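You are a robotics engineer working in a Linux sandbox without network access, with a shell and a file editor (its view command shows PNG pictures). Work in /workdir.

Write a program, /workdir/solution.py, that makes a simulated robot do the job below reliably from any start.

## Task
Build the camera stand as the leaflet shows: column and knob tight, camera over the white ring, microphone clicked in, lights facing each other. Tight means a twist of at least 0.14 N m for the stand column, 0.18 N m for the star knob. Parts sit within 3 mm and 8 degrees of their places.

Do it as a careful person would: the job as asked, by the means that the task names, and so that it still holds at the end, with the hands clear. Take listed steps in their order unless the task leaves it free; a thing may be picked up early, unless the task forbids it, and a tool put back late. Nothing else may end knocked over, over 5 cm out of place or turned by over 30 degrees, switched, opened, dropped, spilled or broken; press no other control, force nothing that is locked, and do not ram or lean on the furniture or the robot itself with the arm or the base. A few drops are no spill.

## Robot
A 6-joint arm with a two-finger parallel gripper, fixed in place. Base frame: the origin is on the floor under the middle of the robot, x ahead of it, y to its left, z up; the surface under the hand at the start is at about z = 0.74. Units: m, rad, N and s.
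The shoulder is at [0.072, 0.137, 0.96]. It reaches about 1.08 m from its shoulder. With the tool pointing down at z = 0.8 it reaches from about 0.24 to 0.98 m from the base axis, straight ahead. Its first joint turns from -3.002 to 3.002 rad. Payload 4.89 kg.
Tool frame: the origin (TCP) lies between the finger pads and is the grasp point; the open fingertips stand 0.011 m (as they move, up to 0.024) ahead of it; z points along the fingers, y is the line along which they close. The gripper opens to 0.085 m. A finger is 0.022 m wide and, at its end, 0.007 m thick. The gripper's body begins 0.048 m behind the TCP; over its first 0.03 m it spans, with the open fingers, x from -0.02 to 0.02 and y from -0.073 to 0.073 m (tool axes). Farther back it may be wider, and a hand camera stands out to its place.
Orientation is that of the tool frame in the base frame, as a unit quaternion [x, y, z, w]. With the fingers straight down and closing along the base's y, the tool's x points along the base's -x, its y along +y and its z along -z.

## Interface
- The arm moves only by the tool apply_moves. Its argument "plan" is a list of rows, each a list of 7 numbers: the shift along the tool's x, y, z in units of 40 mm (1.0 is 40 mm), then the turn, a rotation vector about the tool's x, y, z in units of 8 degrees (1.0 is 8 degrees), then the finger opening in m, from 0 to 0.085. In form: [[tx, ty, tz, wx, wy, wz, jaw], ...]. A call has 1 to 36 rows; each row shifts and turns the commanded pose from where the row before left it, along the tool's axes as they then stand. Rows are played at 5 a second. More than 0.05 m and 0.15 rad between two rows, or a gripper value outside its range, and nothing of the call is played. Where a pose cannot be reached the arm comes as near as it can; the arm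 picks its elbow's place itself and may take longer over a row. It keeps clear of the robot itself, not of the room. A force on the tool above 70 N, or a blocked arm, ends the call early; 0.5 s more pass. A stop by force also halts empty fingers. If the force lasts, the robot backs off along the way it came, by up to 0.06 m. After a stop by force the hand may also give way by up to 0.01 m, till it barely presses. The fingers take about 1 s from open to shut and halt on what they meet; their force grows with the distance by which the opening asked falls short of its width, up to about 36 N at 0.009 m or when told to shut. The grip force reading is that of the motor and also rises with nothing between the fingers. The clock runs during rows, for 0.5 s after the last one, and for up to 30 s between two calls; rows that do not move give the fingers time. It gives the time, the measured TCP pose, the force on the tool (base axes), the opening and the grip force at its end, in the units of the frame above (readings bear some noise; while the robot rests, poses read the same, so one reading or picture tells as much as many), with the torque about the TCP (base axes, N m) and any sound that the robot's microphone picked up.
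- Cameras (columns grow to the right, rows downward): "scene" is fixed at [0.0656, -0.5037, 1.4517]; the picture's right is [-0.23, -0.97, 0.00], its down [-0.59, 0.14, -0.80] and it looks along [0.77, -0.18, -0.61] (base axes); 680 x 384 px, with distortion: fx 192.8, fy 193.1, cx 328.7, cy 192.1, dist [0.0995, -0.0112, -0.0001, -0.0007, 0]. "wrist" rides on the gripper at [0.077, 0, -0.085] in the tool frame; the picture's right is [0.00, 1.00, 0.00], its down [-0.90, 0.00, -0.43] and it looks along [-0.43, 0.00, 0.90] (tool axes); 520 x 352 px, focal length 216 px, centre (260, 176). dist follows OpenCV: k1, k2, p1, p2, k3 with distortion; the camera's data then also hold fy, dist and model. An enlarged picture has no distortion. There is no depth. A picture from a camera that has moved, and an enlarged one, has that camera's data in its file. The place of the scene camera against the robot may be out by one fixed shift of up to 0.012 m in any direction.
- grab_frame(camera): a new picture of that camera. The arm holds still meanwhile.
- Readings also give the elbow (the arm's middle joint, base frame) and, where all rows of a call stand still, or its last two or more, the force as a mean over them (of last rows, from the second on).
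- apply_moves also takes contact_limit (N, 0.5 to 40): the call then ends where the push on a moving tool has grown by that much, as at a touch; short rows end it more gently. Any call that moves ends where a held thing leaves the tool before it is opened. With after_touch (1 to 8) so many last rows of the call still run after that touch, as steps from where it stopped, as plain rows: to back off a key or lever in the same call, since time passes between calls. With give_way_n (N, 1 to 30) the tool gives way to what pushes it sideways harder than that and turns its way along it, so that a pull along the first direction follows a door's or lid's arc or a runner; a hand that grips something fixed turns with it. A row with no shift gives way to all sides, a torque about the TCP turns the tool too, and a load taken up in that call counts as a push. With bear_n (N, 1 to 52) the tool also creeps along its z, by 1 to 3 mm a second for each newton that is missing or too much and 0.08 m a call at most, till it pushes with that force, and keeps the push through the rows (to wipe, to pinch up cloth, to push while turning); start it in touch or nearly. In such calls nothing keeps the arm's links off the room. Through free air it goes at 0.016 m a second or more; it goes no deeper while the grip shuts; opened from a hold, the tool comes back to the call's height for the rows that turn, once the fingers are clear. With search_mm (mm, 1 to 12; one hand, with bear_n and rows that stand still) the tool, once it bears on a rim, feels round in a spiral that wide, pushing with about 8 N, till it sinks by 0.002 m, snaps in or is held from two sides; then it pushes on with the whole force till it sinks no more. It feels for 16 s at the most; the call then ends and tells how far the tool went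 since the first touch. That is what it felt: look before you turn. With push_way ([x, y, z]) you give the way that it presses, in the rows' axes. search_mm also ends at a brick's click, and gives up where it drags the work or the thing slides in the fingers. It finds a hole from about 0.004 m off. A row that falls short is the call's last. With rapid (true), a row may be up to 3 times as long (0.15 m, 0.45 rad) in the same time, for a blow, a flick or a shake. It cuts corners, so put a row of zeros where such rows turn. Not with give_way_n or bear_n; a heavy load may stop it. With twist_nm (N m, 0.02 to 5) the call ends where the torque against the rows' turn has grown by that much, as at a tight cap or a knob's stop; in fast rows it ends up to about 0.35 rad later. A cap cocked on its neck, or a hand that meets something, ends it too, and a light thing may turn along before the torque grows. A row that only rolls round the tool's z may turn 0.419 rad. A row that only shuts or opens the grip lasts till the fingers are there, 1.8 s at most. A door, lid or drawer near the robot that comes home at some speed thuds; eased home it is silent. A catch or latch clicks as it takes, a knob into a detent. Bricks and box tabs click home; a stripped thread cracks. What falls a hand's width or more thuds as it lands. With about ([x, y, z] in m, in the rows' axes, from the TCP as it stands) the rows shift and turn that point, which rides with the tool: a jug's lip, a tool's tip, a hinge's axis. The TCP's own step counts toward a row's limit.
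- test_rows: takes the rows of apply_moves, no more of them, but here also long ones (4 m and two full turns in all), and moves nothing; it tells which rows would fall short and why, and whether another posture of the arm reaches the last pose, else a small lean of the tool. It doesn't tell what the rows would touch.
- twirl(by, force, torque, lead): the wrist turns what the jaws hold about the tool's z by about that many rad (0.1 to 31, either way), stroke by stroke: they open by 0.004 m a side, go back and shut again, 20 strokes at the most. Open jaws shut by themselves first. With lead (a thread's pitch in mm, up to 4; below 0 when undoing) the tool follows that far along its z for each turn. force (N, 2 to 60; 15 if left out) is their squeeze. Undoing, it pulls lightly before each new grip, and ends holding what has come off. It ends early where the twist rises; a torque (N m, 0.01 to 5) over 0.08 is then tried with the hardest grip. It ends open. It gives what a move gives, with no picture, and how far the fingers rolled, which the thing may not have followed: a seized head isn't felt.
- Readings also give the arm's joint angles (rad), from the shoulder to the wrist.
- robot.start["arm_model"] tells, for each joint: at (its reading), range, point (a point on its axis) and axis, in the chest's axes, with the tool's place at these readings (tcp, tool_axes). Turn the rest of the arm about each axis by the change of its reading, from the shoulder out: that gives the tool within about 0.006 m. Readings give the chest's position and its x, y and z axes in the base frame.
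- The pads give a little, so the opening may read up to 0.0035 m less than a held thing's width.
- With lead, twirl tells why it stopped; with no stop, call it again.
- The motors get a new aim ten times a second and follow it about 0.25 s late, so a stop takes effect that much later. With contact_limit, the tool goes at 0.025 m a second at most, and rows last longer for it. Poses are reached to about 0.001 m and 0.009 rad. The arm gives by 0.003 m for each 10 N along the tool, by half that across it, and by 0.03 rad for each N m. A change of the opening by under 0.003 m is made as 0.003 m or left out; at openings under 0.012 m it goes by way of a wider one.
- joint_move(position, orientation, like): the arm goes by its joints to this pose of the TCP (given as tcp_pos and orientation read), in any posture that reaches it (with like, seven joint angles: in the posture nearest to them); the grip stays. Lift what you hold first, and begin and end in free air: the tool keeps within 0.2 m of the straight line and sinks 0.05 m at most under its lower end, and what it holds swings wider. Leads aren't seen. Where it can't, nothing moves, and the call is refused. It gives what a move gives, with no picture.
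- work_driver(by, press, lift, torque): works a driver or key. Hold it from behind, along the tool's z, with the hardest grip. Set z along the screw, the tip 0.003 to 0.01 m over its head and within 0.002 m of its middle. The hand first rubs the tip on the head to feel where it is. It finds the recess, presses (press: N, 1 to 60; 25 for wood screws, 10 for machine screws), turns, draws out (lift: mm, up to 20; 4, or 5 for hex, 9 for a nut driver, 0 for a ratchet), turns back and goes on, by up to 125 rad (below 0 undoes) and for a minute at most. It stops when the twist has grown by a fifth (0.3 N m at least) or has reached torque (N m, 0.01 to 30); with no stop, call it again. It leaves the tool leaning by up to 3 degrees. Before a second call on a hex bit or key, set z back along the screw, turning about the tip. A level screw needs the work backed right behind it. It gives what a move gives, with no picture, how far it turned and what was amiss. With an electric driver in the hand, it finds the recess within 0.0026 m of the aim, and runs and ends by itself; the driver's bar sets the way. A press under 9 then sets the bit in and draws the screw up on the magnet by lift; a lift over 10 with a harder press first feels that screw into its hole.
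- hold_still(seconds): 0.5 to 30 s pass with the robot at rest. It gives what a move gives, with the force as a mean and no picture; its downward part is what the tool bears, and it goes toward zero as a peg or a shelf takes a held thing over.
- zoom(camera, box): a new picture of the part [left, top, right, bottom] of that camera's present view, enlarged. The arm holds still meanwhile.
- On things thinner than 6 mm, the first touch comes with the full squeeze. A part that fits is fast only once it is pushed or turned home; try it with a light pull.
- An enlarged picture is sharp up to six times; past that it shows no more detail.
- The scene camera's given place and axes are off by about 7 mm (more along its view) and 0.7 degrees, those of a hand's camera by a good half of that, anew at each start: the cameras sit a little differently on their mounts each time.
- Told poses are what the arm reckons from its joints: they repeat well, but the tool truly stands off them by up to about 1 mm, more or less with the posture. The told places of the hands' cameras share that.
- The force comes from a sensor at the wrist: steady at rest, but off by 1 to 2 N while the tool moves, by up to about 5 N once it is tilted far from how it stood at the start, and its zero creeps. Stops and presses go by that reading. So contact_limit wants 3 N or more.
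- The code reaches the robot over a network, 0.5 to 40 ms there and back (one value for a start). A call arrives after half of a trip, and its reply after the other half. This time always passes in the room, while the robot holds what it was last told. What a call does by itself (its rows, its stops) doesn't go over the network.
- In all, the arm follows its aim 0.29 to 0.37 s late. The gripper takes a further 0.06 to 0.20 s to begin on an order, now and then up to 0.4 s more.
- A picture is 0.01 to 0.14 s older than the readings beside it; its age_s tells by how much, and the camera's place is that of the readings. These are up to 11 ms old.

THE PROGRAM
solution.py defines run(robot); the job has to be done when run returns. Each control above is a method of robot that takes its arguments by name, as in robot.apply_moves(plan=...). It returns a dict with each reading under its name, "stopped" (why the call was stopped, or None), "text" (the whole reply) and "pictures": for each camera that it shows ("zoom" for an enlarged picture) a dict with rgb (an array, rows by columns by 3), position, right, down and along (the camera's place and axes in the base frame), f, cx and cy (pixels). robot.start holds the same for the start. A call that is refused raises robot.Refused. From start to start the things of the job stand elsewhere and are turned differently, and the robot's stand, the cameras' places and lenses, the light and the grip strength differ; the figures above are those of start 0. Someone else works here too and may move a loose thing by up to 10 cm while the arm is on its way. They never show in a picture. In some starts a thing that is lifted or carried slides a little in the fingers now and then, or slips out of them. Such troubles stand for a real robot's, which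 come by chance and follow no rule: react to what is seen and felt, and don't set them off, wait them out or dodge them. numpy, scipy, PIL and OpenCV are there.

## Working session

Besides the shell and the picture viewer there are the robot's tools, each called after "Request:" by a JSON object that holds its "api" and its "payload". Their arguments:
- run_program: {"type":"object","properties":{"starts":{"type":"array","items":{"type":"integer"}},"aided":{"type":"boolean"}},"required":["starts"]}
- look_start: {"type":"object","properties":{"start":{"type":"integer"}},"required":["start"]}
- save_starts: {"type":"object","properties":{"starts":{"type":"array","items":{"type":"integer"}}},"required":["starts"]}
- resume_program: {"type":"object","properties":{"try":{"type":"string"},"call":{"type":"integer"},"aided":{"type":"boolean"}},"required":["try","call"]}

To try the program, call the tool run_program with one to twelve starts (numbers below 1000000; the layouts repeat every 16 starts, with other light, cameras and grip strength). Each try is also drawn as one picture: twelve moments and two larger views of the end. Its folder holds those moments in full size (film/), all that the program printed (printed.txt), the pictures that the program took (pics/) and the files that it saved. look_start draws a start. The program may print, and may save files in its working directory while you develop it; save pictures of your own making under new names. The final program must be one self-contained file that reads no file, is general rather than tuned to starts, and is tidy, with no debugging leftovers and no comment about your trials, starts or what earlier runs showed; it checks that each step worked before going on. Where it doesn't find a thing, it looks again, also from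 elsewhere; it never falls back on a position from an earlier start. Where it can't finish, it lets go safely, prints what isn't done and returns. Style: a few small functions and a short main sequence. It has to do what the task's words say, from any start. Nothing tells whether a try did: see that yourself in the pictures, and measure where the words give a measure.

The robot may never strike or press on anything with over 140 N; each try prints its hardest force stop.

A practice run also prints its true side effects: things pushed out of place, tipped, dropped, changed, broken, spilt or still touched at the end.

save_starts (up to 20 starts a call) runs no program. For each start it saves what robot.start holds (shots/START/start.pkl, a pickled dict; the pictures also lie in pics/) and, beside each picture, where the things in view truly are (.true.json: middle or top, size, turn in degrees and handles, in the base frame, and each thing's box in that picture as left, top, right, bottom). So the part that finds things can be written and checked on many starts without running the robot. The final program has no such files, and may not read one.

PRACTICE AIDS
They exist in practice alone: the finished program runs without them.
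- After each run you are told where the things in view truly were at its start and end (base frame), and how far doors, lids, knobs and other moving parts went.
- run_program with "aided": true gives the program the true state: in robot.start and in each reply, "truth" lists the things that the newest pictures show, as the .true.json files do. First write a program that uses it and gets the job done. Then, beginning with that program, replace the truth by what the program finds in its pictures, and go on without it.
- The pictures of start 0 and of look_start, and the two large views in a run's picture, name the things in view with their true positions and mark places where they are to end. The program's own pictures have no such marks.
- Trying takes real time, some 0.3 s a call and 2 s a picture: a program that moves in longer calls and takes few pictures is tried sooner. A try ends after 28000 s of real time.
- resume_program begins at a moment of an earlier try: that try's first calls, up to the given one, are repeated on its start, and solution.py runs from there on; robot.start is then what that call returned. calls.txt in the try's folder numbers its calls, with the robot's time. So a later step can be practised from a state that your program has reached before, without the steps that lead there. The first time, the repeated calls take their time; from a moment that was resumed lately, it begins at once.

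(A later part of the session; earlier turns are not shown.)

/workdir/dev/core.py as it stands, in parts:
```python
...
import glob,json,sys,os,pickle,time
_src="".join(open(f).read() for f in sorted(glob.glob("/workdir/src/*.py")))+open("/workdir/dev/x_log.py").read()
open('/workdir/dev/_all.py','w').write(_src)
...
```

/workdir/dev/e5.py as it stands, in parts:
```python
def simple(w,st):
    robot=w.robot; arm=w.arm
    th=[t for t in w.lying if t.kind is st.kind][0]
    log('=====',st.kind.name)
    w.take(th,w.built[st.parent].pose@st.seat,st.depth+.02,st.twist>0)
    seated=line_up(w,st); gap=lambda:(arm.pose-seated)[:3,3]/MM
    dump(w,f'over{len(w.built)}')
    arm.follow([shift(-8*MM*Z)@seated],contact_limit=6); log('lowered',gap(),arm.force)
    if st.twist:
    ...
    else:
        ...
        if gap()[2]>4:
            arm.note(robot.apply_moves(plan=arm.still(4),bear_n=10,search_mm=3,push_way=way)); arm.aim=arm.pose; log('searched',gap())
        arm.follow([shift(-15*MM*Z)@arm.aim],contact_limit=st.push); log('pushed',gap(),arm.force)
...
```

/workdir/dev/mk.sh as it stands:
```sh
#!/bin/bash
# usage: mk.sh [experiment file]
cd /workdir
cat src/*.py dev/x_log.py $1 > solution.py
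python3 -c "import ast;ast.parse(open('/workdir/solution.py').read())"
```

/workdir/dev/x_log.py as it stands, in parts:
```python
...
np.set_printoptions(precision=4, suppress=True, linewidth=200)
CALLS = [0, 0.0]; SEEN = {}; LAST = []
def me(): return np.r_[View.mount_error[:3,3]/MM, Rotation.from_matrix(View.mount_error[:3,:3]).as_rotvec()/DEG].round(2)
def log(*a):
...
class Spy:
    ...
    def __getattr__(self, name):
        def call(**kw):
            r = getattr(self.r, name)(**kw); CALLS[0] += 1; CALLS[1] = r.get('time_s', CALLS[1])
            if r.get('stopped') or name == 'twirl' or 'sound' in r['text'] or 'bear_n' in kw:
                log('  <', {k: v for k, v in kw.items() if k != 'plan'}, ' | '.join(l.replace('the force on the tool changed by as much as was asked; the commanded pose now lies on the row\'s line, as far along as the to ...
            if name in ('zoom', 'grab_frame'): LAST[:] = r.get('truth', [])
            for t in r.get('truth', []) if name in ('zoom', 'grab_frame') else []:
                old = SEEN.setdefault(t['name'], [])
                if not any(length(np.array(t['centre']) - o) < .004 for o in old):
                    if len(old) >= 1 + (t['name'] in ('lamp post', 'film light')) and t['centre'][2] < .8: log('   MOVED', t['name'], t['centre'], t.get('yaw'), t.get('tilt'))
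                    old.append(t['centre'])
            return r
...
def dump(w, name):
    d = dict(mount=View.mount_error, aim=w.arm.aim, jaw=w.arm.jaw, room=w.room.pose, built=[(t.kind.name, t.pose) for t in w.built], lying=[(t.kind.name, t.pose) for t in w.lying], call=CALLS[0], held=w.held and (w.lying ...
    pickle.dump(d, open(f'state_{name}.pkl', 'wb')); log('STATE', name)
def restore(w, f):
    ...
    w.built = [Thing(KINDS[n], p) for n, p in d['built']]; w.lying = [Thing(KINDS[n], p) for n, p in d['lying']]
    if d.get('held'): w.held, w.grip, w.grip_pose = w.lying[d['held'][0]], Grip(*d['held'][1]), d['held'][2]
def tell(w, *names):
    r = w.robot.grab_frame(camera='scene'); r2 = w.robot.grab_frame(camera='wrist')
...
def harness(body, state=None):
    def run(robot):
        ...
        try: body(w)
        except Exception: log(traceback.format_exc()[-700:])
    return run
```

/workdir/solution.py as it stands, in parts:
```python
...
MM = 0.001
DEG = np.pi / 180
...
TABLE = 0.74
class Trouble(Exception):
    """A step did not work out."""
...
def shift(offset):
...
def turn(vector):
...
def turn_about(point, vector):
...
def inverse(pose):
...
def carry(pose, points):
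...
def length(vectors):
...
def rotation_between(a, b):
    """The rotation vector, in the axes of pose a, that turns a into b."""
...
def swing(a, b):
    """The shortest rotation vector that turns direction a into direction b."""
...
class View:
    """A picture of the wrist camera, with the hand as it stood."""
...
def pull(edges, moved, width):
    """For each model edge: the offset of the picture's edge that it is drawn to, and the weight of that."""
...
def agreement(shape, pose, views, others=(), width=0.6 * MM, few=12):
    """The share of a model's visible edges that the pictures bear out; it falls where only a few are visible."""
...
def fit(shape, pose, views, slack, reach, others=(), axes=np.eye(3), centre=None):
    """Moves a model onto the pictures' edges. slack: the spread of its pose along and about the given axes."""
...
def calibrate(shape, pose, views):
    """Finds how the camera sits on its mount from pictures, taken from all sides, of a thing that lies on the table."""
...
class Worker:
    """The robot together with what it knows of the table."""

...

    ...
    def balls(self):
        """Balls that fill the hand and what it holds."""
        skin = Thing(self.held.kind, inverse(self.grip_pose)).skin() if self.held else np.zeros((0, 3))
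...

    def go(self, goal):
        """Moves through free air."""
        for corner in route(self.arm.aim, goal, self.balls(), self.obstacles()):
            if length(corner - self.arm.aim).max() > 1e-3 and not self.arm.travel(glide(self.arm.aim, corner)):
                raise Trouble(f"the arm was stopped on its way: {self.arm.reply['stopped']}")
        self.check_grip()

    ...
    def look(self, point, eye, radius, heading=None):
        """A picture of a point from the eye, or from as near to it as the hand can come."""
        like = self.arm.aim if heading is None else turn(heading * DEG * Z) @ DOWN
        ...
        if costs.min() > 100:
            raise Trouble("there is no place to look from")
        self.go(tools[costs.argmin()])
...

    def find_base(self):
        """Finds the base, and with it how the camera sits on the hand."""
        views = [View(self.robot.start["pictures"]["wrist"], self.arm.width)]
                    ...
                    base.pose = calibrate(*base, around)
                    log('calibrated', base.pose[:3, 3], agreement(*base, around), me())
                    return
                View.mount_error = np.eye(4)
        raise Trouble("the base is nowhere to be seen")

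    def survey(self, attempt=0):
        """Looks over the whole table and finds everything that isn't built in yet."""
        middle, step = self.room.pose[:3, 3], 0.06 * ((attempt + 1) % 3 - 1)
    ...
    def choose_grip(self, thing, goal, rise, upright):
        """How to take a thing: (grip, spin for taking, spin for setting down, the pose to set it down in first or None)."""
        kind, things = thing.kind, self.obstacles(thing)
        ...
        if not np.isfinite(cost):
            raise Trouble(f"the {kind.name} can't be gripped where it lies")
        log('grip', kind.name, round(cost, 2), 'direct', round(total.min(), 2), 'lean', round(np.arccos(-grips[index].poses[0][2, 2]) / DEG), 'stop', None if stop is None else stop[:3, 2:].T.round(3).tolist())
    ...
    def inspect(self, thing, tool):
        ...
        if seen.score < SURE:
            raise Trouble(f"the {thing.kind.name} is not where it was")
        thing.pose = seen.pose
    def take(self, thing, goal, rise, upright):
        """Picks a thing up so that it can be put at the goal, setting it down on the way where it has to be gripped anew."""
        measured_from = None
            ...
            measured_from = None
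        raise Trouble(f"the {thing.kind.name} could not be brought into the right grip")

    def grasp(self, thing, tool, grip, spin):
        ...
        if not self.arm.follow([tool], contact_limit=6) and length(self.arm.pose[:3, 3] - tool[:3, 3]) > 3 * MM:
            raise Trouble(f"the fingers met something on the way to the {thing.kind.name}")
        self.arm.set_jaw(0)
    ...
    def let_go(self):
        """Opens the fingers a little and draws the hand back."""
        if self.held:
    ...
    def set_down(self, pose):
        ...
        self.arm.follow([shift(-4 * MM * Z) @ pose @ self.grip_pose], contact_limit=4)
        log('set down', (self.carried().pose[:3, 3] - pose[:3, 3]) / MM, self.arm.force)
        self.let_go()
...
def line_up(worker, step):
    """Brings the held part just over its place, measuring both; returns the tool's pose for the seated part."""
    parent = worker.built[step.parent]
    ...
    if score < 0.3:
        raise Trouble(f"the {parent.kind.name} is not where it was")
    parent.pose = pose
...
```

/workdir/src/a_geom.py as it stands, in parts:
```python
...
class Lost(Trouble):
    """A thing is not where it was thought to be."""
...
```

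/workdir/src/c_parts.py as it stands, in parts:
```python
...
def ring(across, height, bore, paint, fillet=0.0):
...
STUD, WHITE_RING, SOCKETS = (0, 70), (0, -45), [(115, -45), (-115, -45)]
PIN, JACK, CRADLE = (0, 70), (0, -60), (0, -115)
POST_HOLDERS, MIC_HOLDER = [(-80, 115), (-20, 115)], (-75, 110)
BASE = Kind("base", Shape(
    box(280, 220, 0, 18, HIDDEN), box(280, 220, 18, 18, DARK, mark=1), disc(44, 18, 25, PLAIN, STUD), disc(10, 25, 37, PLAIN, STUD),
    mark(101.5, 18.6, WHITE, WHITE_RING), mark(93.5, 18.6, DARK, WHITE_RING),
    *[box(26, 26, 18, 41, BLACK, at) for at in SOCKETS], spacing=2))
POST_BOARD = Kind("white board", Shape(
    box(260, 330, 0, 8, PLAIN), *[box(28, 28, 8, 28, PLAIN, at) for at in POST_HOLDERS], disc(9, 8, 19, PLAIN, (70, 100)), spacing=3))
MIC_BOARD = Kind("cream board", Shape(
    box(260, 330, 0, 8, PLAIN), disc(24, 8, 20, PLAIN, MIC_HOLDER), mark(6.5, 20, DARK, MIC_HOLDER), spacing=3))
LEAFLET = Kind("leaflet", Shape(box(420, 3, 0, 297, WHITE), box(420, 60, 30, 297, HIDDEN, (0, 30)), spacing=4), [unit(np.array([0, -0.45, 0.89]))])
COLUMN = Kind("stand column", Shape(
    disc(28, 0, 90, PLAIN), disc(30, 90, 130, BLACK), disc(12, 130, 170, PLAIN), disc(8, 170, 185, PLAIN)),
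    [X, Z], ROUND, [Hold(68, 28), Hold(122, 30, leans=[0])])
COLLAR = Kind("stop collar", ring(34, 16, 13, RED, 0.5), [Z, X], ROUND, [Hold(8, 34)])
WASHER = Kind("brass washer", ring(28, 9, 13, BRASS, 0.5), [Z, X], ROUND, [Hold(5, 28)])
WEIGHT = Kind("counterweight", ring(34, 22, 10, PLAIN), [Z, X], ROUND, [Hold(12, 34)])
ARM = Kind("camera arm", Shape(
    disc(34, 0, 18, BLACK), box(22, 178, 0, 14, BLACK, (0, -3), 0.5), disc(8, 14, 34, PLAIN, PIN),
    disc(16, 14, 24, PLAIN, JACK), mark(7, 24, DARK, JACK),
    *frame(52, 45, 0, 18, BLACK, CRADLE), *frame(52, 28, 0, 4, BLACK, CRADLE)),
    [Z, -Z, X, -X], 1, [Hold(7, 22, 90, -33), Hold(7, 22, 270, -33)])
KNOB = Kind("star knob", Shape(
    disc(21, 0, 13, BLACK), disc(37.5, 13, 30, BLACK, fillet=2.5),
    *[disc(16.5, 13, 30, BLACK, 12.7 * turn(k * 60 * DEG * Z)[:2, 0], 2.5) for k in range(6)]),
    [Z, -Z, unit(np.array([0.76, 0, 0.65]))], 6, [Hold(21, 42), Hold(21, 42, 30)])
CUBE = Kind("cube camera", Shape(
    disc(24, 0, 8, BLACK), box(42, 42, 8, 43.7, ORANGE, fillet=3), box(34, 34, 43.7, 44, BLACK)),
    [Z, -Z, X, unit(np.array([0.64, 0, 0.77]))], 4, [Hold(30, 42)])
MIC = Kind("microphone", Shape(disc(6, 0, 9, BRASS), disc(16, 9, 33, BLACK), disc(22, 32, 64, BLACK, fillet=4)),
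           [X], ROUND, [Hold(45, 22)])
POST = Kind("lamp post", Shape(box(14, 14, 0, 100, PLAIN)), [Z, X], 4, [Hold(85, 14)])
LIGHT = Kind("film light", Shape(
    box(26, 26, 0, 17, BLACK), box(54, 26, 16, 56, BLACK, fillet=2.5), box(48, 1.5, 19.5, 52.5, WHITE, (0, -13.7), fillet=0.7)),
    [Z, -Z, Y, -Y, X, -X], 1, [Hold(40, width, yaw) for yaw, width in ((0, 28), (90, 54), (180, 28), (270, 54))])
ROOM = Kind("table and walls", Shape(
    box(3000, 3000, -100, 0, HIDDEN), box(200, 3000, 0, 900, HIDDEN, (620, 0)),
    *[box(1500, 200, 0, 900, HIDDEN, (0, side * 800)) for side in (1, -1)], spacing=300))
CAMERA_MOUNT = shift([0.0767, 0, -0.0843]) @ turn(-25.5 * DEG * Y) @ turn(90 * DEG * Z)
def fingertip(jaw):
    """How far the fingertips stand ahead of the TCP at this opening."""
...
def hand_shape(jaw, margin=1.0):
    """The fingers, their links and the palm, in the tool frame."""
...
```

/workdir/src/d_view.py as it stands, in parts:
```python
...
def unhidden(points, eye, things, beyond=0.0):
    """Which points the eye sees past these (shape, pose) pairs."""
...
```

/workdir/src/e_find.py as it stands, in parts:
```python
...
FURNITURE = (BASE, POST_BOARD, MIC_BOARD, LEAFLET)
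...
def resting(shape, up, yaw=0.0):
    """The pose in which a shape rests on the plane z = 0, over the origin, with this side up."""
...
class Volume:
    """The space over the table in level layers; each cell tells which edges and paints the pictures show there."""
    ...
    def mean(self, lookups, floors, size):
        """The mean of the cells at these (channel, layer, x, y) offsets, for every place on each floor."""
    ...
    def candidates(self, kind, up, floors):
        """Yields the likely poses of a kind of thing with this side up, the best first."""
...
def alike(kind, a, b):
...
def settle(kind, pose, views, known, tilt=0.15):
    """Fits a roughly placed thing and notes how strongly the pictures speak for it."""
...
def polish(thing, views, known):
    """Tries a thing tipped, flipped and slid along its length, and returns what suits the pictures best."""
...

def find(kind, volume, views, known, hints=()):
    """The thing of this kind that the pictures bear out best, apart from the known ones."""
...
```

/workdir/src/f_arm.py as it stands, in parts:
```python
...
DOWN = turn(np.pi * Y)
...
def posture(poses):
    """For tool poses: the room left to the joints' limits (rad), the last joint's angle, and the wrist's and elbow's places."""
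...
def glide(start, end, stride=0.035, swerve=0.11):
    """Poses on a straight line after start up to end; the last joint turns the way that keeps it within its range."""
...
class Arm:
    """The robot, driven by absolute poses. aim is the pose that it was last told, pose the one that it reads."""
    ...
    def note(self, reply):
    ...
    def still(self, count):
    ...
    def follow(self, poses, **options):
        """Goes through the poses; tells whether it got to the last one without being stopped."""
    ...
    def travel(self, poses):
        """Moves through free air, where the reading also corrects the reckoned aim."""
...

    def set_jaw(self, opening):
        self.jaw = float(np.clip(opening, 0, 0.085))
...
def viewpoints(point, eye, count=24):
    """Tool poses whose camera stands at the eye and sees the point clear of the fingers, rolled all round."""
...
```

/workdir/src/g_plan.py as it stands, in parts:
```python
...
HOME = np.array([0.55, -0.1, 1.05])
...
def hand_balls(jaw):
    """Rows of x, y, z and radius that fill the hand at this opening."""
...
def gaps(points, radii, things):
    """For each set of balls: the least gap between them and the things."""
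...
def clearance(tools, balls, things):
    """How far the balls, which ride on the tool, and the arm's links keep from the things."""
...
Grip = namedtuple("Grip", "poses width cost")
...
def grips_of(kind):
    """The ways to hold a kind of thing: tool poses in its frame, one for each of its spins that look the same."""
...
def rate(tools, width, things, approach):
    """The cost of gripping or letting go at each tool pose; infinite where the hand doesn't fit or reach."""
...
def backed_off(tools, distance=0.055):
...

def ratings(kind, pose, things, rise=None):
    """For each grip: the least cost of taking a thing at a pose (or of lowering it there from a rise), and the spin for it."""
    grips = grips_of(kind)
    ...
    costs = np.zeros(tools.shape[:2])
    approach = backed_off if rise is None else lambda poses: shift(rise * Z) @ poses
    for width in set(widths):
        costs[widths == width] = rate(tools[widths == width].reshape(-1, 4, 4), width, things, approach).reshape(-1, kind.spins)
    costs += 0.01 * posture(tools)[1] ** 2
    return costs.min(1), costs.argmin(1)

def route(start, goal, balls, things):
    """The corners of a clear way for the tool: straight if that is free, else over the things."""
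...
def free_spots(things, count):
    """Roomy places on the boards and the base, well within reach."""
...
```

```bash
cd /workdir; python3 - <<'EOF'
def sub(f,a,b,c=1):
    s=open(f).read(); assert a in s,(f,a); open(f,'w').write(s.replace(a,b,c))
f='src/f_arm.py'
sub(f,'''    def set_jaw(self, opening):''','''    def press(self, force, **options):
        """Bears straight down with this force."""
        self.note(self.robot.apply_moves(plan=self.still(8), bear_n=force, push_way=(-self.pose[2, :3]).tolist(), **options))
        self.aim = self.pose

    def set_jaw(self, opening):''')
f='src/g_plan.py'
sub(f,'''def ratings(kind, pose, things, rise=None):''','''def raised(rise):
    return lambda tools: shift(rise * Z) @ tools


def ratings(kind, pose, things, approach=backed_off):''')
sub(f,'''    """For each grip: the least cost of taking a thing at a pose (or of lowering it there from a rise), and the spin for it."""''',
'''    """For each grip: the least cost of holding a thing at a pose, and the spin for it."""''')
sub(f,'''    approach = backed_off if rise is None else lambda poses: shift(rise * Z) @ poses
''','')
s=open(f).read()
s=s.rstrip()+'''


def stops(kind, things, count=2):
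    """Poses in which a thing may be set down for a new grip."""
    return np.array([shift(spot) @ resting(kind.shape, up, yaw)
                     for spot, up, yaw in product(free_spots(things, count), kind.rests, np.arange(8) * 45 * DEG)])


'''
open(f,'w').write(s)
EOF
cat > src/h_work.py <<'EOF'
# ---------------------------------------------------------------- looking, taking and setting down

SEARCH_ORDER = [MIC_BOARD, POST_BOARD, ARM, COLUMN, CUBE, LIGHT, LIGHT, KNOB, MIC, COLLAR, WASHER, WEIGHT, POST, POST, LEAFLET]
SIDE_STEPS = [[(-80, 0, 0), (-70, 0, -40), (60, 0, -20), (-50, 0, -90), (0, 0, -80)],
              [(x, side * 70, z) for x, z in ((-30, -10), (0, -30), (-50, -60)) for side in (1, -1)]]
SURE = 0.4


class Worker:
    """The robot together with what it knows of the table."""

    def __init__(self, robot):
        self.robot, self.arm = robot, Arm(robot)
        self.room = Thing(ROOM, shift([0.65, -0.15, TABLE]))
        self.built, self.lying, self.doubted = [], [], []
        self.held = self.grip_pose = None

    def around(self, *without):
        return [thing for thing in self.built + self.lying if thing not in (self.held, *without)]

    def obstacles(self, *without):
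        return [self.room, *self.around(*without)]

    def in_hand(self, tool):
        """A list of what the hand holds, as it would stand with the tool at this pose."""
        return [Thing(self.held.kind, tool @ inverse(self.grip_pose))] if self.held else []

    def balls(self):
        """Balls that fill the hand and what it holds."""
        skins = [thing.skin() for thing in self.in_hand(np.eye(4))]
        return np.vstack([hand_balls(self.arm.width), *[np.column_stack([skin, np.full(len(skin), MM)]) for skin in skins]])

    def go(self, goal):
        """Moves through free air."""
        for corner in route(self.arm.aim, goal, self.balls(), self.obstacles()):
            if length(corner - self.arm.aim).max() > 1e-3 and not self.arm.travel(glide(self.arm.aim, corner)):
                raise Lost(f"the arm was stopped on its way: {self.arm.reply['stopped']}")
            self.check_grip()

    def check_grip(self):
        if self.held and self.arm.width < 3 * MM:
            name, self.held = self.held.kind.name, None
            raise Lost(f"the {name} slipped out of the fingers")

    def picture(self, point, radius):
        view = self.arm.picture(point, radius)
        view.held = self.in_hand(self.arm.pose)
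        return view

    def look(self, point, eye, radius, heading=None):
        """A picture of a point from the eye, or from as near to it as the hand can come."""
        like = self.arm.aim if heading is None else turn(heading * DEG * Z) @ DOWN
        tools = np.concatenate([viewpoints(point, eye + pull * (HOME + 0.1 * Z - eye)) for pull in np.arange(6) * 0.1])
        costs = np.repeat(np.arange(6), len(tools) // 6) + [length(rotation_between(like, tool)) for tool in tools]
        costs += 100 * ((posture(tools)[0] < 0.1) | (clearance(tools, self.balls(), self.obstacles()) < 0.02))
        if costs.min() > 100:
            raise Trouble("there is no place to look from")
        self.go(tools[costs.argmin()])
        return self.picture(point, radius)

    def find_base(self):
        """Finds the base, and with it how the camera sits on the hand."""
        for side in (-0.15, -0.15, -0.4, 0.15, -0.15):
            View.mount_error = np.eye(4)
            views = [self.look(np.array([0.65, side, TABLE]), np.array([0.5, side + y, 1.2]), 0.3, 0) for y in (0.1, -0.1)]
            base = find(BASE, Volume(views, (0.68, -0.1), (0.42, 0.6)), views, [])[0]
            middle = base.pose[:3, 3]
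            if base.score > 0.35:
                views = [self.look(middle, middle + [x, y, 0.36], 0.15, heading)
                         for x, y, heading in ((-0.12, 0, 0), (0, 0.1, 90), (0.05, 0, 180), (0, -0.1, -90))]
                spot = carry(calibrate(*base, views), np.array([*WHITE_RING, 18]) * MM)
                views += [self.look(spot, spot + 0.2 * Z, 0.06, heading) for heading in (-90, 90)]
                base.pose = calibrate(*base, views)
                scores = [agreement(*base, [view]) for view in views]
                log('calibrated', base.pose[:3, 3], np.array(scores), me())
                if min(scores) > 0.45:
                    self.built, self.room.pose = [base], shift(middle)
                    return
        raise Trouble("the base is nowhere to be seen")

    def survey(self, attempt=0):
        """Looks over the whole table and finds everything that isn't built in yet."""
        middle, step = self.room.pose[:3, 3], 0.06 * ((attempt + 1) % 3 - 1)
        sides = np.array([0.45, 0.22, 0, -0.22, -0.45]) + step
        views = [self.look(middle + [-0.04, y, 0], middle + [-0.18 + step, 0.9 * y, 0.42], 0.22, 0) for y in sides]
        views += [self.look(middle + [0.17, y, 0], middle + [0.11 - step, 0.9 * y, 0.43], 0.22, 180) for y in sides[::-1]]
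        views += [self.look(middle + [0.4, y, 0.05], middle + [0.05, y / 2, 0.42], 0.3, 180) for y in (0.05, -0.3)]
        volume = Volume(views, middle[:2] + [0.1, 0], (0.44, 0.68))
        self.move_built(find(BASE, volume, views, self.built[1:], [self.built[0].pose])[0].pose)
        wanted, before, self.lying = list(SEARCH_ORDER), self.lying, [self.held] if self.held else []
        for thing in self.built[1:] + self.lying:
            wanted.remove(thing.kind)
        for kind in wanted:
            boards = [t for t in self.lying if t.kind is POST_BOARD and kind is POST]
            hints = [board.pose @ shift(np.array([*at, 8]) * MM) for board in boards for at in POST_HOLDERS]
            tried = find(kind, volume, views, self.around(), hints + [t.pose for t in before if t.kind is kind], self.doubted)
            if tried and tried[0].score > 0.25:
                self.lying.append(tried[0] if kind in FURNITURE else polish(tried[0], views, self.around()))
                check('found', self.lying[-1], [round(float(t.score), 2) for t in tried if length(t.middle - self.lying[-1].middle) > .02][:1])

    def move_built(self, base_pose):
        motion = base_pose @ inverse(self.built[0].pose)
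        for thing in self.built:
            thing.pose = motion @ thing.pose
        check('base', self.built[0])

    def close_ups(self, thing, tool, point, radius):
        """Pictures of a thing round a point, from two sides of a tool pose and last from that pose."""
        skin = thing.skin(400)
        near, poses = skin[length(skin - point) < radius], []
        for offsets in SIDE_STEPS:
            tools = tool @ np.array([shift(np.array(offset) * MM) for offset in offsets])
            tools = tools[(posture(tools)[0] > 0.05) & (clearance(tools, self.balls(), self.obstacles()) > 8 * MM)]
            shown = [unhidden(near, (t @ CAMERA_MOUNT)[:3, 3], [(hand_shape(self.arm.width), t), *self.in_hand(t), *self.around(thing)],
                              2.5 * MM).mean() - 0.03 * k for k, t in enumerate(tools)]
            poses += [tools[np.argmax(shown)]] if shown else []
        views = []
        for pose in [*poses, tool]:
            self.go(pose)
            views.append(self.picture(point, radius))
        return views

    def inspect(self, thing, tool):
        """Measures a thing from close by, ending at this tool pose."""
        views = self.close_ups(thing, tool, thing.middle, thing.shape.radius + 8 * MM)
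        seen = polish(thing, views, self.around(thing))
        check('inspect', seen, (seen.middle - thing.middle) / MM)
        if seen.score < SURE or agreement(*seen, views[-1:], self.around(thing), few=0) < 0.5 * seen.score:
            self.doubted.append(Thing(thing.kind, thing.pose))
            raise Lost(f"the {thing.kind.name} is not where it was")
        thing.pose = seen.pose

    def choose_grip(self, thing, goal, rise):
        """How to take a thing: (grip, spin for taking, spin for setting down, the pose to set it down in first or None)."""
        kind, things, grips = thing.kind, self.obstacles(thing), grips_of(thing.kind)
        own = np.array([grip.cost for grip in grips])
        taking, spins = ratings(kind, thing.pose, things, like=self.arm.aim)
        placing, last_spins = ratings(kind, goal, things, raised(rise))
        direct = own + taking + placing
        options = [(direct.min(), direct.argmin(), last_spins, None)]
        for stop in stops(kind, self.around(thing)) if direct.min() > 2.5 else ():
            setting, stop_spins = ratings(kind, stop, things, raised(0.04))
            first, second = own + taking + setting, min((own + setting + placing).min(), 6 - 2 * stop[2, 2])
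            options.append((first.min() + second + 0.5, first.argmin(), stop_spins, stop))
        cost, index, last_spins, stop = min(options, key=lambda option: option[0])
        if not np.isfinite(cost):
            raise Lost(f"the {kind.name} can't be gripped where it lies")
        log('grip', kind.name, round(cost, 2), 'direct', round(direct.min(), 2), 'lean', round(np.arccos(-grips[index].poses[0][2, 2]) / DEG), 'stop', None if stop is None else stop[:3, 2:].T.round(3).tolist())
        return grips[index], spins[index], last_spins[index], stop

    def take(self, thing, goal, rise):
        """Picks a thing up so that it can be put at the goal, setting it down on the way where it has to be gripped anew."""
        for _ in range(4):
            self.arm.set_jaw(0.085)
            grip, spin, _, _ = self.choose_grip(thing, goal, rise)
            for _ in range(2):
                self.inspect(thing, backed_off(thing.pose @ grip.poses[spin]))
                grip, spin, last_spin, stop = self.choose_grip(thing, goal, rise)
                if length(rotation_between(self.arm.aim, thing.pose @ grip.poses[spin])) < 50 * DEG:
                    break
            self.grasp(thing, grip, spin, last_spin)
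            if stop is None:
                return
            self.set_down(stop)
        raise Trouble(f"the {thing.kind.name} could not be brought into the right grip")

    def grasp(self, thing, grip, spin, last_spin):
        tool, arm = thing.pose @ grip.poses[spin], self.arm
        loose = [other for other in self.around(thing) if other.kind not in (POST_BOARD, MIC_BOARD, BASE)]
        openings = grip.width + np.array([20, 16, 13, 10]) * MM
        arm.jaw = next((w for w in openings if clearance(tool[None], hand_balls(w), loose)[0] > 2.5 * MM), openings[-1])
        self.go(backed_off(tool, 0.04))
        if not arm.follow([tool], contact_limit=6) and length(arm.pose[:3, 3] - tool[:3, 3]) > 3 * MM:
            arm.follow([backed_off(tool)])
            raise Lost(f"the fingers met something on the way to the {thing.kind.name}")
        arm.set_jaw(0)
        log('grasped', arm.width, grip.width, arm.force, (inverse(tool) @ arm.pose)[:3, 3] / MM)
        if abs(arm.width - grip.width) > 4 * MM:
            self.let_go(grip.width)
            raise Lost(f"the fingers missed the {thing.kind.name}")
        miss = inverse(tool) @ arm.pose
        self.held, self.grip_pose = thing, grip.poses[last_spin] @ miss @ shift(-miss[1, 3] * Y)
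        self.lift(grip.poses[spin] @ miss)

    def lift(self, grip_pose):
        """Raises the held thing till it is clear of everything."""
        skin = Thing(self.held.kind, self.arm.pose @ inverse(grip_pose)).skin()
        rise = next((r for r in (0.035, 0.05, 0.07) if gaps(skin + r * Z, np.zeros(len(skin)), self.around()) > 6 * MM), 0.07)
        self.arm.follow([shift(rise * Z) @ self.arm.aim], contact_limit=25)
        self.check_grip()

    def measure_held(self):
        """Sees how the held thing sits in the fingers; tells whether that is clear."""
        thing, = self.in_hand(self.arm.pose)
        view = self.arm.picture(thing.middle, min(thing.shape.radius + 8 * MM, 0.09))
        centre, axes = carry(self.grip_pose, (fingertip(self.arm.width) - 6 * MM) * Z), view.tool[:3, :3]
        step = min(3 * MM / length(thing.shape.skin - centre).max(), 8 * DEG)
        guesses = [shift(-slide * Z) @ turn_about(carry(thing.pose, centre), pivot * axes[:, 1]) @ thing.pose
                   for slide, pivot in product(np.arange(-3, 16, 3) * MM, np.arange(-35 * DEG, 35 * DEG, step))]
        guesses.sort(key=lambda pose: -agreement(thing.shape, pose, [view], width=1.2 * MM))
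        tried = [fit(thing.shape, pose, [view], [1.5 * MM, 0.3 * MM, 2 * MM, 0.01, step, 0.01], 3 * MM, (), axes, centre)
                 for pose in [thing.pose, *guesses[:10]]]
        scores = np.array([agreement(thing.shape, pose, [view], width=0.4 * MM) for pose in tried])
        scores[0] += 0.06
        seen = Thing(thing.kind, tried[scores.argmax()]); seen.score = scores.max()
        check('held', seen, round(scores[0], 2), (carry(seen.pose, centre) - carry(thing.pose, centre)) @ axes / MM, rotation_between(thing.pose, seen.pose) @ thing.pose[:3, :3].T @ axes / DEG)
        if scores.max() > 0.35:
            self.grip_pose = inverse(tried[scores.argmax()]) @ view.tool
        return scores.max() > 0.35

    def let_go(self, width=0.0):
        """Opens the fingers a little and draws the hand back."""
        for thing in self.in_hand(self.arm.pose):
            self.held.pose, self.held = thing.pose, None
        self.arm.set_jaw(max(self.arm.width, width) + 14 * MM)
        self.arm.follow([backed_off(self.arm.aim)], contact_limit=12)

    def set_down(self, pose):
        self.go(shift(0.035 * Z) @ pose @ self.grip_pose)
        self.measure_held()
        self.go(shift(0.02 * Z) @ pose @ self.grip_pose)
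        self.arm.follow([shift(-5 * MM * Z) @ pose @ self.grip_pose], contact_limit=4)
        log('set down', (self.in_hand(self.arm.pose)[0].pose[:3, 3] - pose[:3, 3]) / MM, self.arm.force)
        self.let_go()

    def put_aside(self):
        """Sets the held thing down in a free place."""
        poses = stops(self.held.kind, self.around(), 4)
        costs = rate(poses @ self.grip_pose, self.arm.width, self.obstacles(), raised(0.04)) - 0.5 * poses[:, 2, 2]
        if not np.isfinite(costs.min()):
            raise Trouble(f"there is no place to put the {self.held.kind.name}")
        self.set_down(poses[costs.argmin()])


EOF
cat > src/i_job.py <<'EOF'
# ---------------------------------------------------------------- the leaflet's steps

Thread = namedtuple("Thread", "pitch twist tool_height width")
Step = namedtuple("Step", "kind parent seat depth thread")
THREAD_LENGTH = 6 * MM


def step(kind, parent, at, height, depth, yaw=0, thread=None):
    """A part goes onto built thing number parent; it sinks by depth from where the two first meet."""
    return Step(kind, parent, shift(np.array([*at, height]) * MM) @ turn(yaw * DEG * Z), depth * MM, thread)


STEPS = [step(COLUMN, 0, STUD, 25, 12, thread=Thread(1.5, 0.14, 141 * MM, 30 * MM)),
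         step(COLLAR, 1, (0, 0), 130, 55),
         step(ARM, 1, (0, 0), 146, 39),
         step(WASHER, 1, (0, 0), 164, 21),
         step(KNOB, 1, (0, 0), 173, 12, thread=Thread(1.25, 0.18, 35 * MM, 42 * MM)),
         step(WEIGHT, 3, PIN, 14, 20),
         step(CUBE, 3, CRADLE, -4, 22),
         step(MIC, 3, JACK, 15, 9),
         step(POST, 0, SOCKETS[0], 18.5, 22.5),
         step(POST, 0, SOCKETS[1], 18.5, 22.5),
         step(LIGHT, 9, (0, 0), 85, 15, yaw=-90),
         step(LIGHT, 10, (0, 0), 85, 15, yaw=90)]


def line_up(worker, step):
    """Brings the held part just over its place, measuring both; returns the tool's pose for the seated part."""
    parent, mouth = worker.built[step.parent], carry(step.seat, step.depth * Z)
    others, above = worker.around(parent), raised(step.depth + 0.02)
    views = worker.close_ups(parent, above(parent.pose @ step.seat @ worker.grip_pose), carry(parent.pose, mouth), 0.04)
    slack = [2 * MM, 2 * MM, 0.5 * MM, 0.002, 0.002, 0.01 if parent.kind in (ARM, POST) else 0.002]
    pose = fit(*parent, views, slack, 4 * MM, others, centre=mouth)
    score = agreement(parent.shape, pose, views, others)
    seen = Thing(parent.kind, pose); seen.score = score
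    check('parent', seen, (carry(pose, mouth) - carry(parent.pose, mouth)) / MM, round(rotation_between(parent.pose, pose)[2] / DEG, 1))
    if score < 0.35:
        raise Lost(f"the {parent.kind.name} is not where it was")
    clear = worker.measure_held()
    seated = pose @ step.seat @ worker.grip_pose
    if not clear or rate(seated[None], worker.arm.width, worker.obstacles(), above)[0] > 12:
        raise Trouble(f"the {step.kind.name} doesn't sit in the fingers as it should")
    worker.go(raised(step.depth + 5 * MM)(seated))
    return seated


def lower(worker, step, seated):
    """Lowers the held part into its place, feeling round for it if it stands on the rim."""
    arm, rest = worker.arm, raised(THREAD_LENGTH if step.thread else 0)(seated)
    arm.follow([raised(-3 * MM)(rest)], contact_limit=5)
    log('lowered', (arm.pose - rest)[:3, 3] / MM, arm.force)
    if arm.pose[2, 3] > rest[2, 3] + 3 * MM:
        arm.press(10, search_mm=3)
        log('searched', (arm.pose - rest)[:3, 3] / MM, arm.force)
    worker.check_grip()
    if arm.pose[2, 3] > rest[2, 3] + 3.5 * MM or (step.kind is MIC and not click_in(arm)):
        worker.lift(worker.grip_pose)
        raise Trouble(f"the {step.kind.name} didn't go into its place")


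def click_in(arm):
    """Pushes a plug till it is heard to click or holds against a light pull."""
    for force in (20, 28):
        arm.press(force)
        if "snap" in str(arm.reply.get("heard")):
            return True
        pushed, slack = arm.aim, arm.force[2]
        arm.follow([raised(3 * MM)(pushed)])
        holds = arm.force[2] < slack - 3.5 and arm.pose[2, 3] < pushed[2, 3] + 1.5 * MM
        arm.follow([pushed])
        if holds:
            return True
    return False


def screw_tight(worker, part, thread):
    """Runs a part down its thread from above, and feels with a last stroke that it is tight."""
    arm = worker.arm
    tools = np.array([part.pose @ turn(k * 15 * DEG * Z) @ shift(thread.tool_height * Z) @ DOWN for k in range(24)])
    tool = tools[np.abs(posture(tools)[1]).argmin()]
    arm.jaw = thread.width + 16 * MM
    worker.go(backed_off(tool, 0.035))
    arm.follow([tool], contact_limit=8)
    for _ in range(5):
        reply = arm.note(worker.robot.twirl(by=25, force=30, torque=1.3 * thread.twist, lead=thread.pitch))
        arm.aim, arm.jaw = arm.pose, arm.width
        if reply["stopped"] and feels_tight(arm, thread):
            return worker.let_go(thread.width)
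    worker.let_go(thread.width)
    raise Trouble(f"the {part.kind.name} doesn't get tight")


def feels_tight(arm, thread):
    arm.follow(glide(arm.aim, arm.aim @ turn(-posture(arm.aim)[1] * Z)))
    before = arm.reply["moment"][2]
    arm.set_jaw(0)
    stopped = not arm.follow([arm.aim @ turn(k * 2.5 * DEG * Z) for k in range(1, 15)], twist_nm=2 * thread.twist)
    log('tight?', stopped, arm.reply['moment'][2] - before, arm.width)
    return abs(arm.width - thread.width) < 4 * MM and (stopped or arm.reply["moment"][2] - before > 1.3 * thread.twist)


def misfit(part, seat):
    """How far a part stands from its seat: sideways, upwards, and by what angle."""
    offset = part.pose[:3, 3] - seat[:3, 3]
    spins = [turn(k * 2 * np.pi / part.kind.spins * Z) for k in range(part.kind.spins)]
    angle = length(swing(part.pose[:3, 2], Z)) if part.kind.spins > 4 else min(length(rotation_between(part.pose @ s, seat)) for s in spins)
    return length(offset[:2]), offset[2], angle


def is_seated(part, seat, high=0.0):
    sideways, upwards, angle = misfit(part, seat)
    return sideways < 4 * MM and -3.5 * MM < upwards < 3 * MM + high and angle < 8 * DEG


def mount(worker, step):
    """Does one step of the leaflet, from wherever its part is now."""
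    seat = worker.built[step.parent].pose @ step.seat
    parts = [worker.held] if worker.held else [thing for thing in worker.lying if thing.kind is step.kind]
    if not parts:
        raise Lost(f"the {step.kind.name} is nowhere to be seen")
    part = min(parts, key=lambda thing: (not is_seated(thing, seat, THREAD_LENGTH), -thing.middle[2].round(2), -thing.score))
    if worker.held or not is_seated(part, seat, THREAD_LENGTH * bool(step.thread)):
        if not worker.held:
            worker.take(part, seat, step.depth + 0.02)
        lower(worker, step, line_up(worker, step))
        worker.let_go()
        if step.thread:
            worker.inspect(part, worker.arm.aim)
    if step.thread and is_seated(part, seat, THREAD_LENGTH):
        part.pose = raised(misfit(part, seat)[1])(seat)
        screw_tight(worker, part, step.thread)
        part.pose = seat
    worker.inspect(part, worker.arm.aim)
    log('misfit', np.array(misfit(part, seat)) / [MM, MM, DEG])
    if not is_seated(part, seat):
        raise Trouble(f"the {step.kind.name} doesn't sit in its place")
    part.pose = seat
    worker.lying.remove(part)
    worker.built.append(part)


def measure_arm(worker):
    """Measures how far the camera arm is turned from the white ring."""
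    column, arm = worker.built[1], worker.built[3]
    cradle = carry(arm.pose, np.array([*CRADLE, 9]) * MM)
    views = [worker.look(cradle, cradle + arm.pose[:3, :3] @ [x, 0, 0.21], 0.05) for x in (-0.06, 0.06)]
    tried = [fit(arm.shape, turn_about(arm.pose[:3, 3], angle * DEG * Z) @ arm.pose, views, [0.3 * MM] * 3 + [0.03, 0.03, 0.05],
                 5 * MM, worker.around(arm), centre=0 * Z) for angle in (0, -3, 3, -6, 6, -10, 10)]
    pose = max(tried, key=lambda pose: agreement(arm.shape, pose, views, worker.around(arm)))
    seat = column.pose @ STEPS[2].seat
    angle = rotation_between(seat, pose)[2]
    seen = Thing(ARM, pose); seen.score = agreement(arm.shape, pose, views, worker.around(arm))
    check('arm yaw', seen, round(angle / DEG, 2))
    arm.pose = seat @ turn(angle * Z)
    return angle


def carry_out(worker, step):
    """Tries a step till it works, looking over the table anew where something was lost."""
    lost = False
    for attempt in range(7):
        try:
            if lost:
                worker.survey(attempt)
            elif worker.held and attempt % 2 == 0:
                worker.put_aside()
            return mount(worker, step)
        except Trouble as trouble:
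            print(f"{trouble}; trying again")
            log('TROUBLE', trouble)
            lost = isinstance(trouble, Lost)
    raise Trouble(f"the {step.kind.name} could not be mounted")


def build(worker):
    if not worker.built:
        worker.find_base()
        worker.survey()
    for step in STEPS[len(worker.built) - 1:]:
        dump(worker, str(len(worker.built)) + ' ' + step.kind.name)
        carry_out(worker, step)
        if step.kind in (WASHER, KNOB, CUBE, MIC):
            measure_arm(worker)


EOF
python3 - <<'EOF'
def sub(f,a,b,c=1):
    s=open(f).read(); assert a in s,(f,a); open(f,'w').write(s.replace(a,b,c))
f='/workdir/src/g_plan.py'
sub(f,"def ratings(kind, pose, things, approach=backed_off):","def ratings(kind, pose, things, approach=backed_off, like=DOWN):")
sub(f,"    costs += 0.01 * posture(tools)[1] ** 2\n","    costs += 0.01 * posture(tools)[1] ** 2 + 0.02 * (3 - (tools[..., :3, :3] * like[:3, :3]).sum((-1, -2)))\n")
sub(f,'''    return np.array([shift(spot) @ resting(kind.shape, up, yaw)
                     for spot, up, yaw in product(free_spots(things, count), kind.rests, np.arange(8) * 45 * DEG)])
''','''    return np.array([shift(spot) @ resting(kind.shape, up, yaw)
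                     for spot, up, yaw in product(free_spots(things, count), kind.rests, np.arange(8) * 45 * DEG)])
''')
f='/workdir/src/e_find.py'
s=open(f).read(); i=s.index('def find(')
s=s[:i]+'''def find(kind, volume, views, known, hints=(), doubted=()):
    """The things of this kind that the pictures bear out, apart from the known ones, the best first."""
    fixed = kind in FURNITURE
    solid = [thing for thing in known if kind is not BASE and (fixed or thing.kind not in (POST_BOARD, MIC_BOARD))]
    tried = []
    for up, count in zip(kind.rests, [8 + len(hints)] + [3] * 5):
        poses = chain(hints if count > 3 else [], volume.candidates(kind, up, 1 if fixed else 3))
        for pose in islice((p for p in poses if not any(overlap(Thing(kind, p), other) for other in solid)), count):
            thing = settle(kind, pose, views, known)
            if not any(overlap(thing, other) for other in solid):
                doubts = sum(other.kind is kind and alike(kind, thing.pose, other.pose) for other in doubted)
                tried.append((thing.score + 0.08 * (count > 3) - 0.1 * doubts, thing))
    return [thing for _, thing in sorted(tried, key=lambda entry: -entry[0])]


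'''
open(f,'w').write(s)
f='/workdir/dev/x_log.py'
s=open(f).read()
s=s.replace("if r.get('stopped') or name == 'twirl' or 'sound' in r['text'] or 'bear_n' in kw:","if (r.get('stopped') and 'as much as was asked' not in r['text']) or name == 'twirl' or 'heard' in r or 'bear_n' in kw:")
s=s.replace("('time_s', 'orientation', 'joint', 'elbow', 'chest', 'truth', 'finger_force')","('time_s', 'orientation', 'joint', 'elbow', 'chest', 'truth', 'finger_force', 'tcp', 'moment', 'grip')").replace("if k != 'plan'}","if k not in ('plan', 'push_way')}")
s=s.replace("""            for t in r.get('truth', []) if name in ('zoom', 'grab_frame') else []:
                old = SEEN.setdefault(t['name'], [])
                if not any(length(np.array(t['centre']) - o) < .004 for o in old):
                    if len(old) >= 1 + (t['name'] in ('lamp post', 'film light')) and t['centre'][2] < .8: log('   MOVED', t['name'], t['centre'], t.get('yaw'), t.get('tilt'))
""","""            for t in r.get('truth', []) if name in ('zoom', 'grab_frame') else []:
                old = SEEN.setdefault(t['name'], []); TRUE[t['name'], tuple(t['centre'])] = (CALLS[0], t)
                if not any(length(np.array(t['centre']) - o) < .004 for o in old):
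                    if len(old) >= 1 + (t['name'] in ('lamp post', 'film light')) and t['name'] != NOW[0]: log('   MOVED', t['name'], t['centre'], t.get('yaw'), t.get('tilt'))
""")
s=s.replace("SEEN = {}; LAST = []","SEEN = {}; LAST = []; TRUE = {}; NOW = ['']")
s=s.replace("pickle.dump(d, open(f'state_{name}.pkl', 'wb')); log('STATE', name)","pickle.dump(d, open(f'state_{name.split()[0]}.pkl', 'wb')); log('===== STATE', name); NOW[0] = name.split(' ', 1)[-1]")
s=s.replace("held=w.held and (w.lying.index(w.held), tuple(w.grip), w.grip_pose))","held=w.held and (w.lying.index(w.held), w.grip_pose))").replace("w.held, w.grip, w.grip_pose = w.lying[d['held'][0]], Grip(*d['held'][1]), d['held'][2]","w.held, w.grip_pose = w.lying[d['held'][0]], d['held'][1]")
s=s.replace("def tell(",'''NAMES = {'base': 'stand base', 'white board': 'white parts', 'cream board': 'cream parts'}
def check(tag, th, *more):
    name = NAMES.get(th.kind.name, th.kind.name); since = CALLS[0] - (1 if tag == 'held' else 45 if tag in ('found', 'base') else 7)
    T = [t for (n, c), (k, t) in TRUE.items() if name in n and k > since and 'yaw' in t]; tilt = np.arccos(np.clip(th.pose[2, 2], -1, 1)) / DEG; err = f'at {th.middle.round(3)} tilt {tilt:.0f}'
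    if T:
        t = min(T, key=lambda t: length(th.middle - t['centre'])); e = (th.middle - t['centre']) / MM
        if th.kind in FURNITURE: e[2] = 0
        dy = (np.arctan2(th.pose[1, 0], th.pose[0, 0]) / DEG - t['yaw'] + 180 / th.kind.spins) % (360 / th.kind.spins) - 180 / th.kind.spins
        err = f"err {e.round(1)} tilt {tilt:.0f}v{t['tilt']}" + (f' yaw {dy:.1f}' if th.kind.spins < 6 and tilt < 30 else '') + (' BAD' if length(e) > 4 or abs(tilt - t['tilt']) > 8 else '')
    log(tag, th.kind.name, round(float(th.score), 2), err, *more)
def final(w):
    b = w.built[0].pose; w.held = None; w.arm.set_jaw(.085); w.look(b[:3, 3] + .1 * Z, b[:3, 3] + [-.12, 0, .48], .22, 0)
    T = [t for t in LAST if 'stand base' in t['name']]
    if not T: return
    B = shift([*T[0]['centre'][:2], TABLE]) @ turn(T[0]['yaw'] * DEG * Z); poses = [b]; out = []
    for st in STEPS:
        p = poses[st.parent] @ st.seat; poses.append(p); m = carry(p, st.kind.shape.middle)
        T = [t for t in LAST if t['name'] == st.kind.name]
        if not T: out.append(st.kind.name + ' unseen'); continue
        t = min(T, key=lambda t: length(m - t['centre'])); e = (t['centre'] - m) / MM; n = st.kind.spins
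        dy = (t['yaw'] - np.arctan2(p[1, 0], p[0, 0]) / DEG + 180 / n) % (360 / n) - 180 / n if n < 6 else 0
        out.append(f"{st.kind.name.split()[-1]} {length(e):.1f}" + (f" dz{e[2]:.1f}" if abs(e[2]) > 1 else '') + (f" y{dy:.0f}" if abs(dy) > 1 else '') + (f" t{t['tilt']}" if t['tilt'] > 1 else '') + (' FAIL' if length(e) > 3.2 or abs(dy) > 6 or t['tilt'] > 6 else ''))
    log('FINAL', ', '.join(out))
def tell(''')
s=s.replace("        except Exception: log(traceback.format_exc()[-700:])","        except Exception: log('CRASH', traceback.format_exc()[-900:])\n        try: final(w)\n        except Exception: log(traceback.format_exc()[-500:])\n        log('END', round(time.process_time()), 's cpu')")
open(f,'w').write(s)
EOF
echo "run=harness(build)" > dev/e8.py; dev/mk.sh dev/e8.py; python3 -m pyflakes solution.py 2>/dev/null | head; grep -n "leans=\[0\]" src/c_parts.py
```

```text
36:    [X, Z], ROUND, [Hold(68, 28), Hold(122, 30, leans=[0])])
```

Request:
{"api": "run_program", "payload": {"starts": [18], "aided": true}}

```text
start 18: the program ran to its end; ended at 1450 s after 520 calls; force stops 0; side effects: none; picture: runs/019_start18/film.png
truly, at the start (base frame, m): camera stand base middle [0.622, -0.193, 0.76], turned -87.0 degrees; stop collar middle [0.589, 0.04, 0.756], turned 8.0 degrees; camera arm middle [0.665, -0.56, 0.765], turned -90.0 degrees; brass washer middle [0.688, 0.245, 0.751], turned 91.0 degrees; counterweight middle [0.632, -0.631, 0.756], turned 94.0 degrees; cube camera middle [0.703, -0.474, 0.77], turned 120.0 degrees; lamp post middle [0.778, 0.19, 0.798], turned -90.0 degrees; film light middle [0.676, 0.126, 0.776], turned 58.0 degrees; lamp post middle [0.778, 0.13, 0.798], turned -90.0 degrees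; film light middle [0.71, 0.042, 0.776], turned 82.0 degrees; stand column middle [0.61, 0.098, 0.763], turned 117.0 degrees; star knob middle [0.563, -0.442, 0.763], turned 61.0 degrees; microphone middle [0.798, -0.506, 0.759], turned 33.0 degrees; cream parts board middle [0.663, -0.49, 0.75], turned -90.0 degrees
truly, at the end (base frame, m): camera stand base middle [0.622, -0.194, 0.76], turned -87.0 degrees; stop collar middle [0.692, -0.191, 0.903], turned 29.0 degrees; camera arm middle [0.665, -0.194, 0.928], turned -83.0 degrees; brass washer middle [0.692, -0.19, 0.933], turned -7.0 degrees; counterweight middle [0.762, -0.182, 0.936], turned 163.0 degrees; cube camera middle [0.578, -0.204, 0.935], turned -173.0 degrees; lamp post middle [0.778, 0.19, 0.798], turned -90.0 degrees; film light middle [0.676, 0.126, 0.776], turned 58.0 degrees; lamp post middle [0.778, 0.13, 0.798], turned -90.0 degrees; film light middle [0.71, 0.042, 0.776], turned 82.0 degrees; stand column middle [0.692, -0.19, 0.858], turned 23.0 degrees; star knob middle [0.692, -0.19, 0.953], turned 30.0 degrees; microphone middle [0.802, -0.512, 0.759], turned -56.0 degrees
the counterweight doesn't sit in its place; trying again
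the camera arm is not where it was; trying again
the camera arm is not where it was; trying again
the camera arm is not where it was; trying again
the camera arm is not where it was; trying again
the camera arm is not where it was; trying again
the camera arm is not where it was; trying again
the camera arm is not where it was; trying again
```

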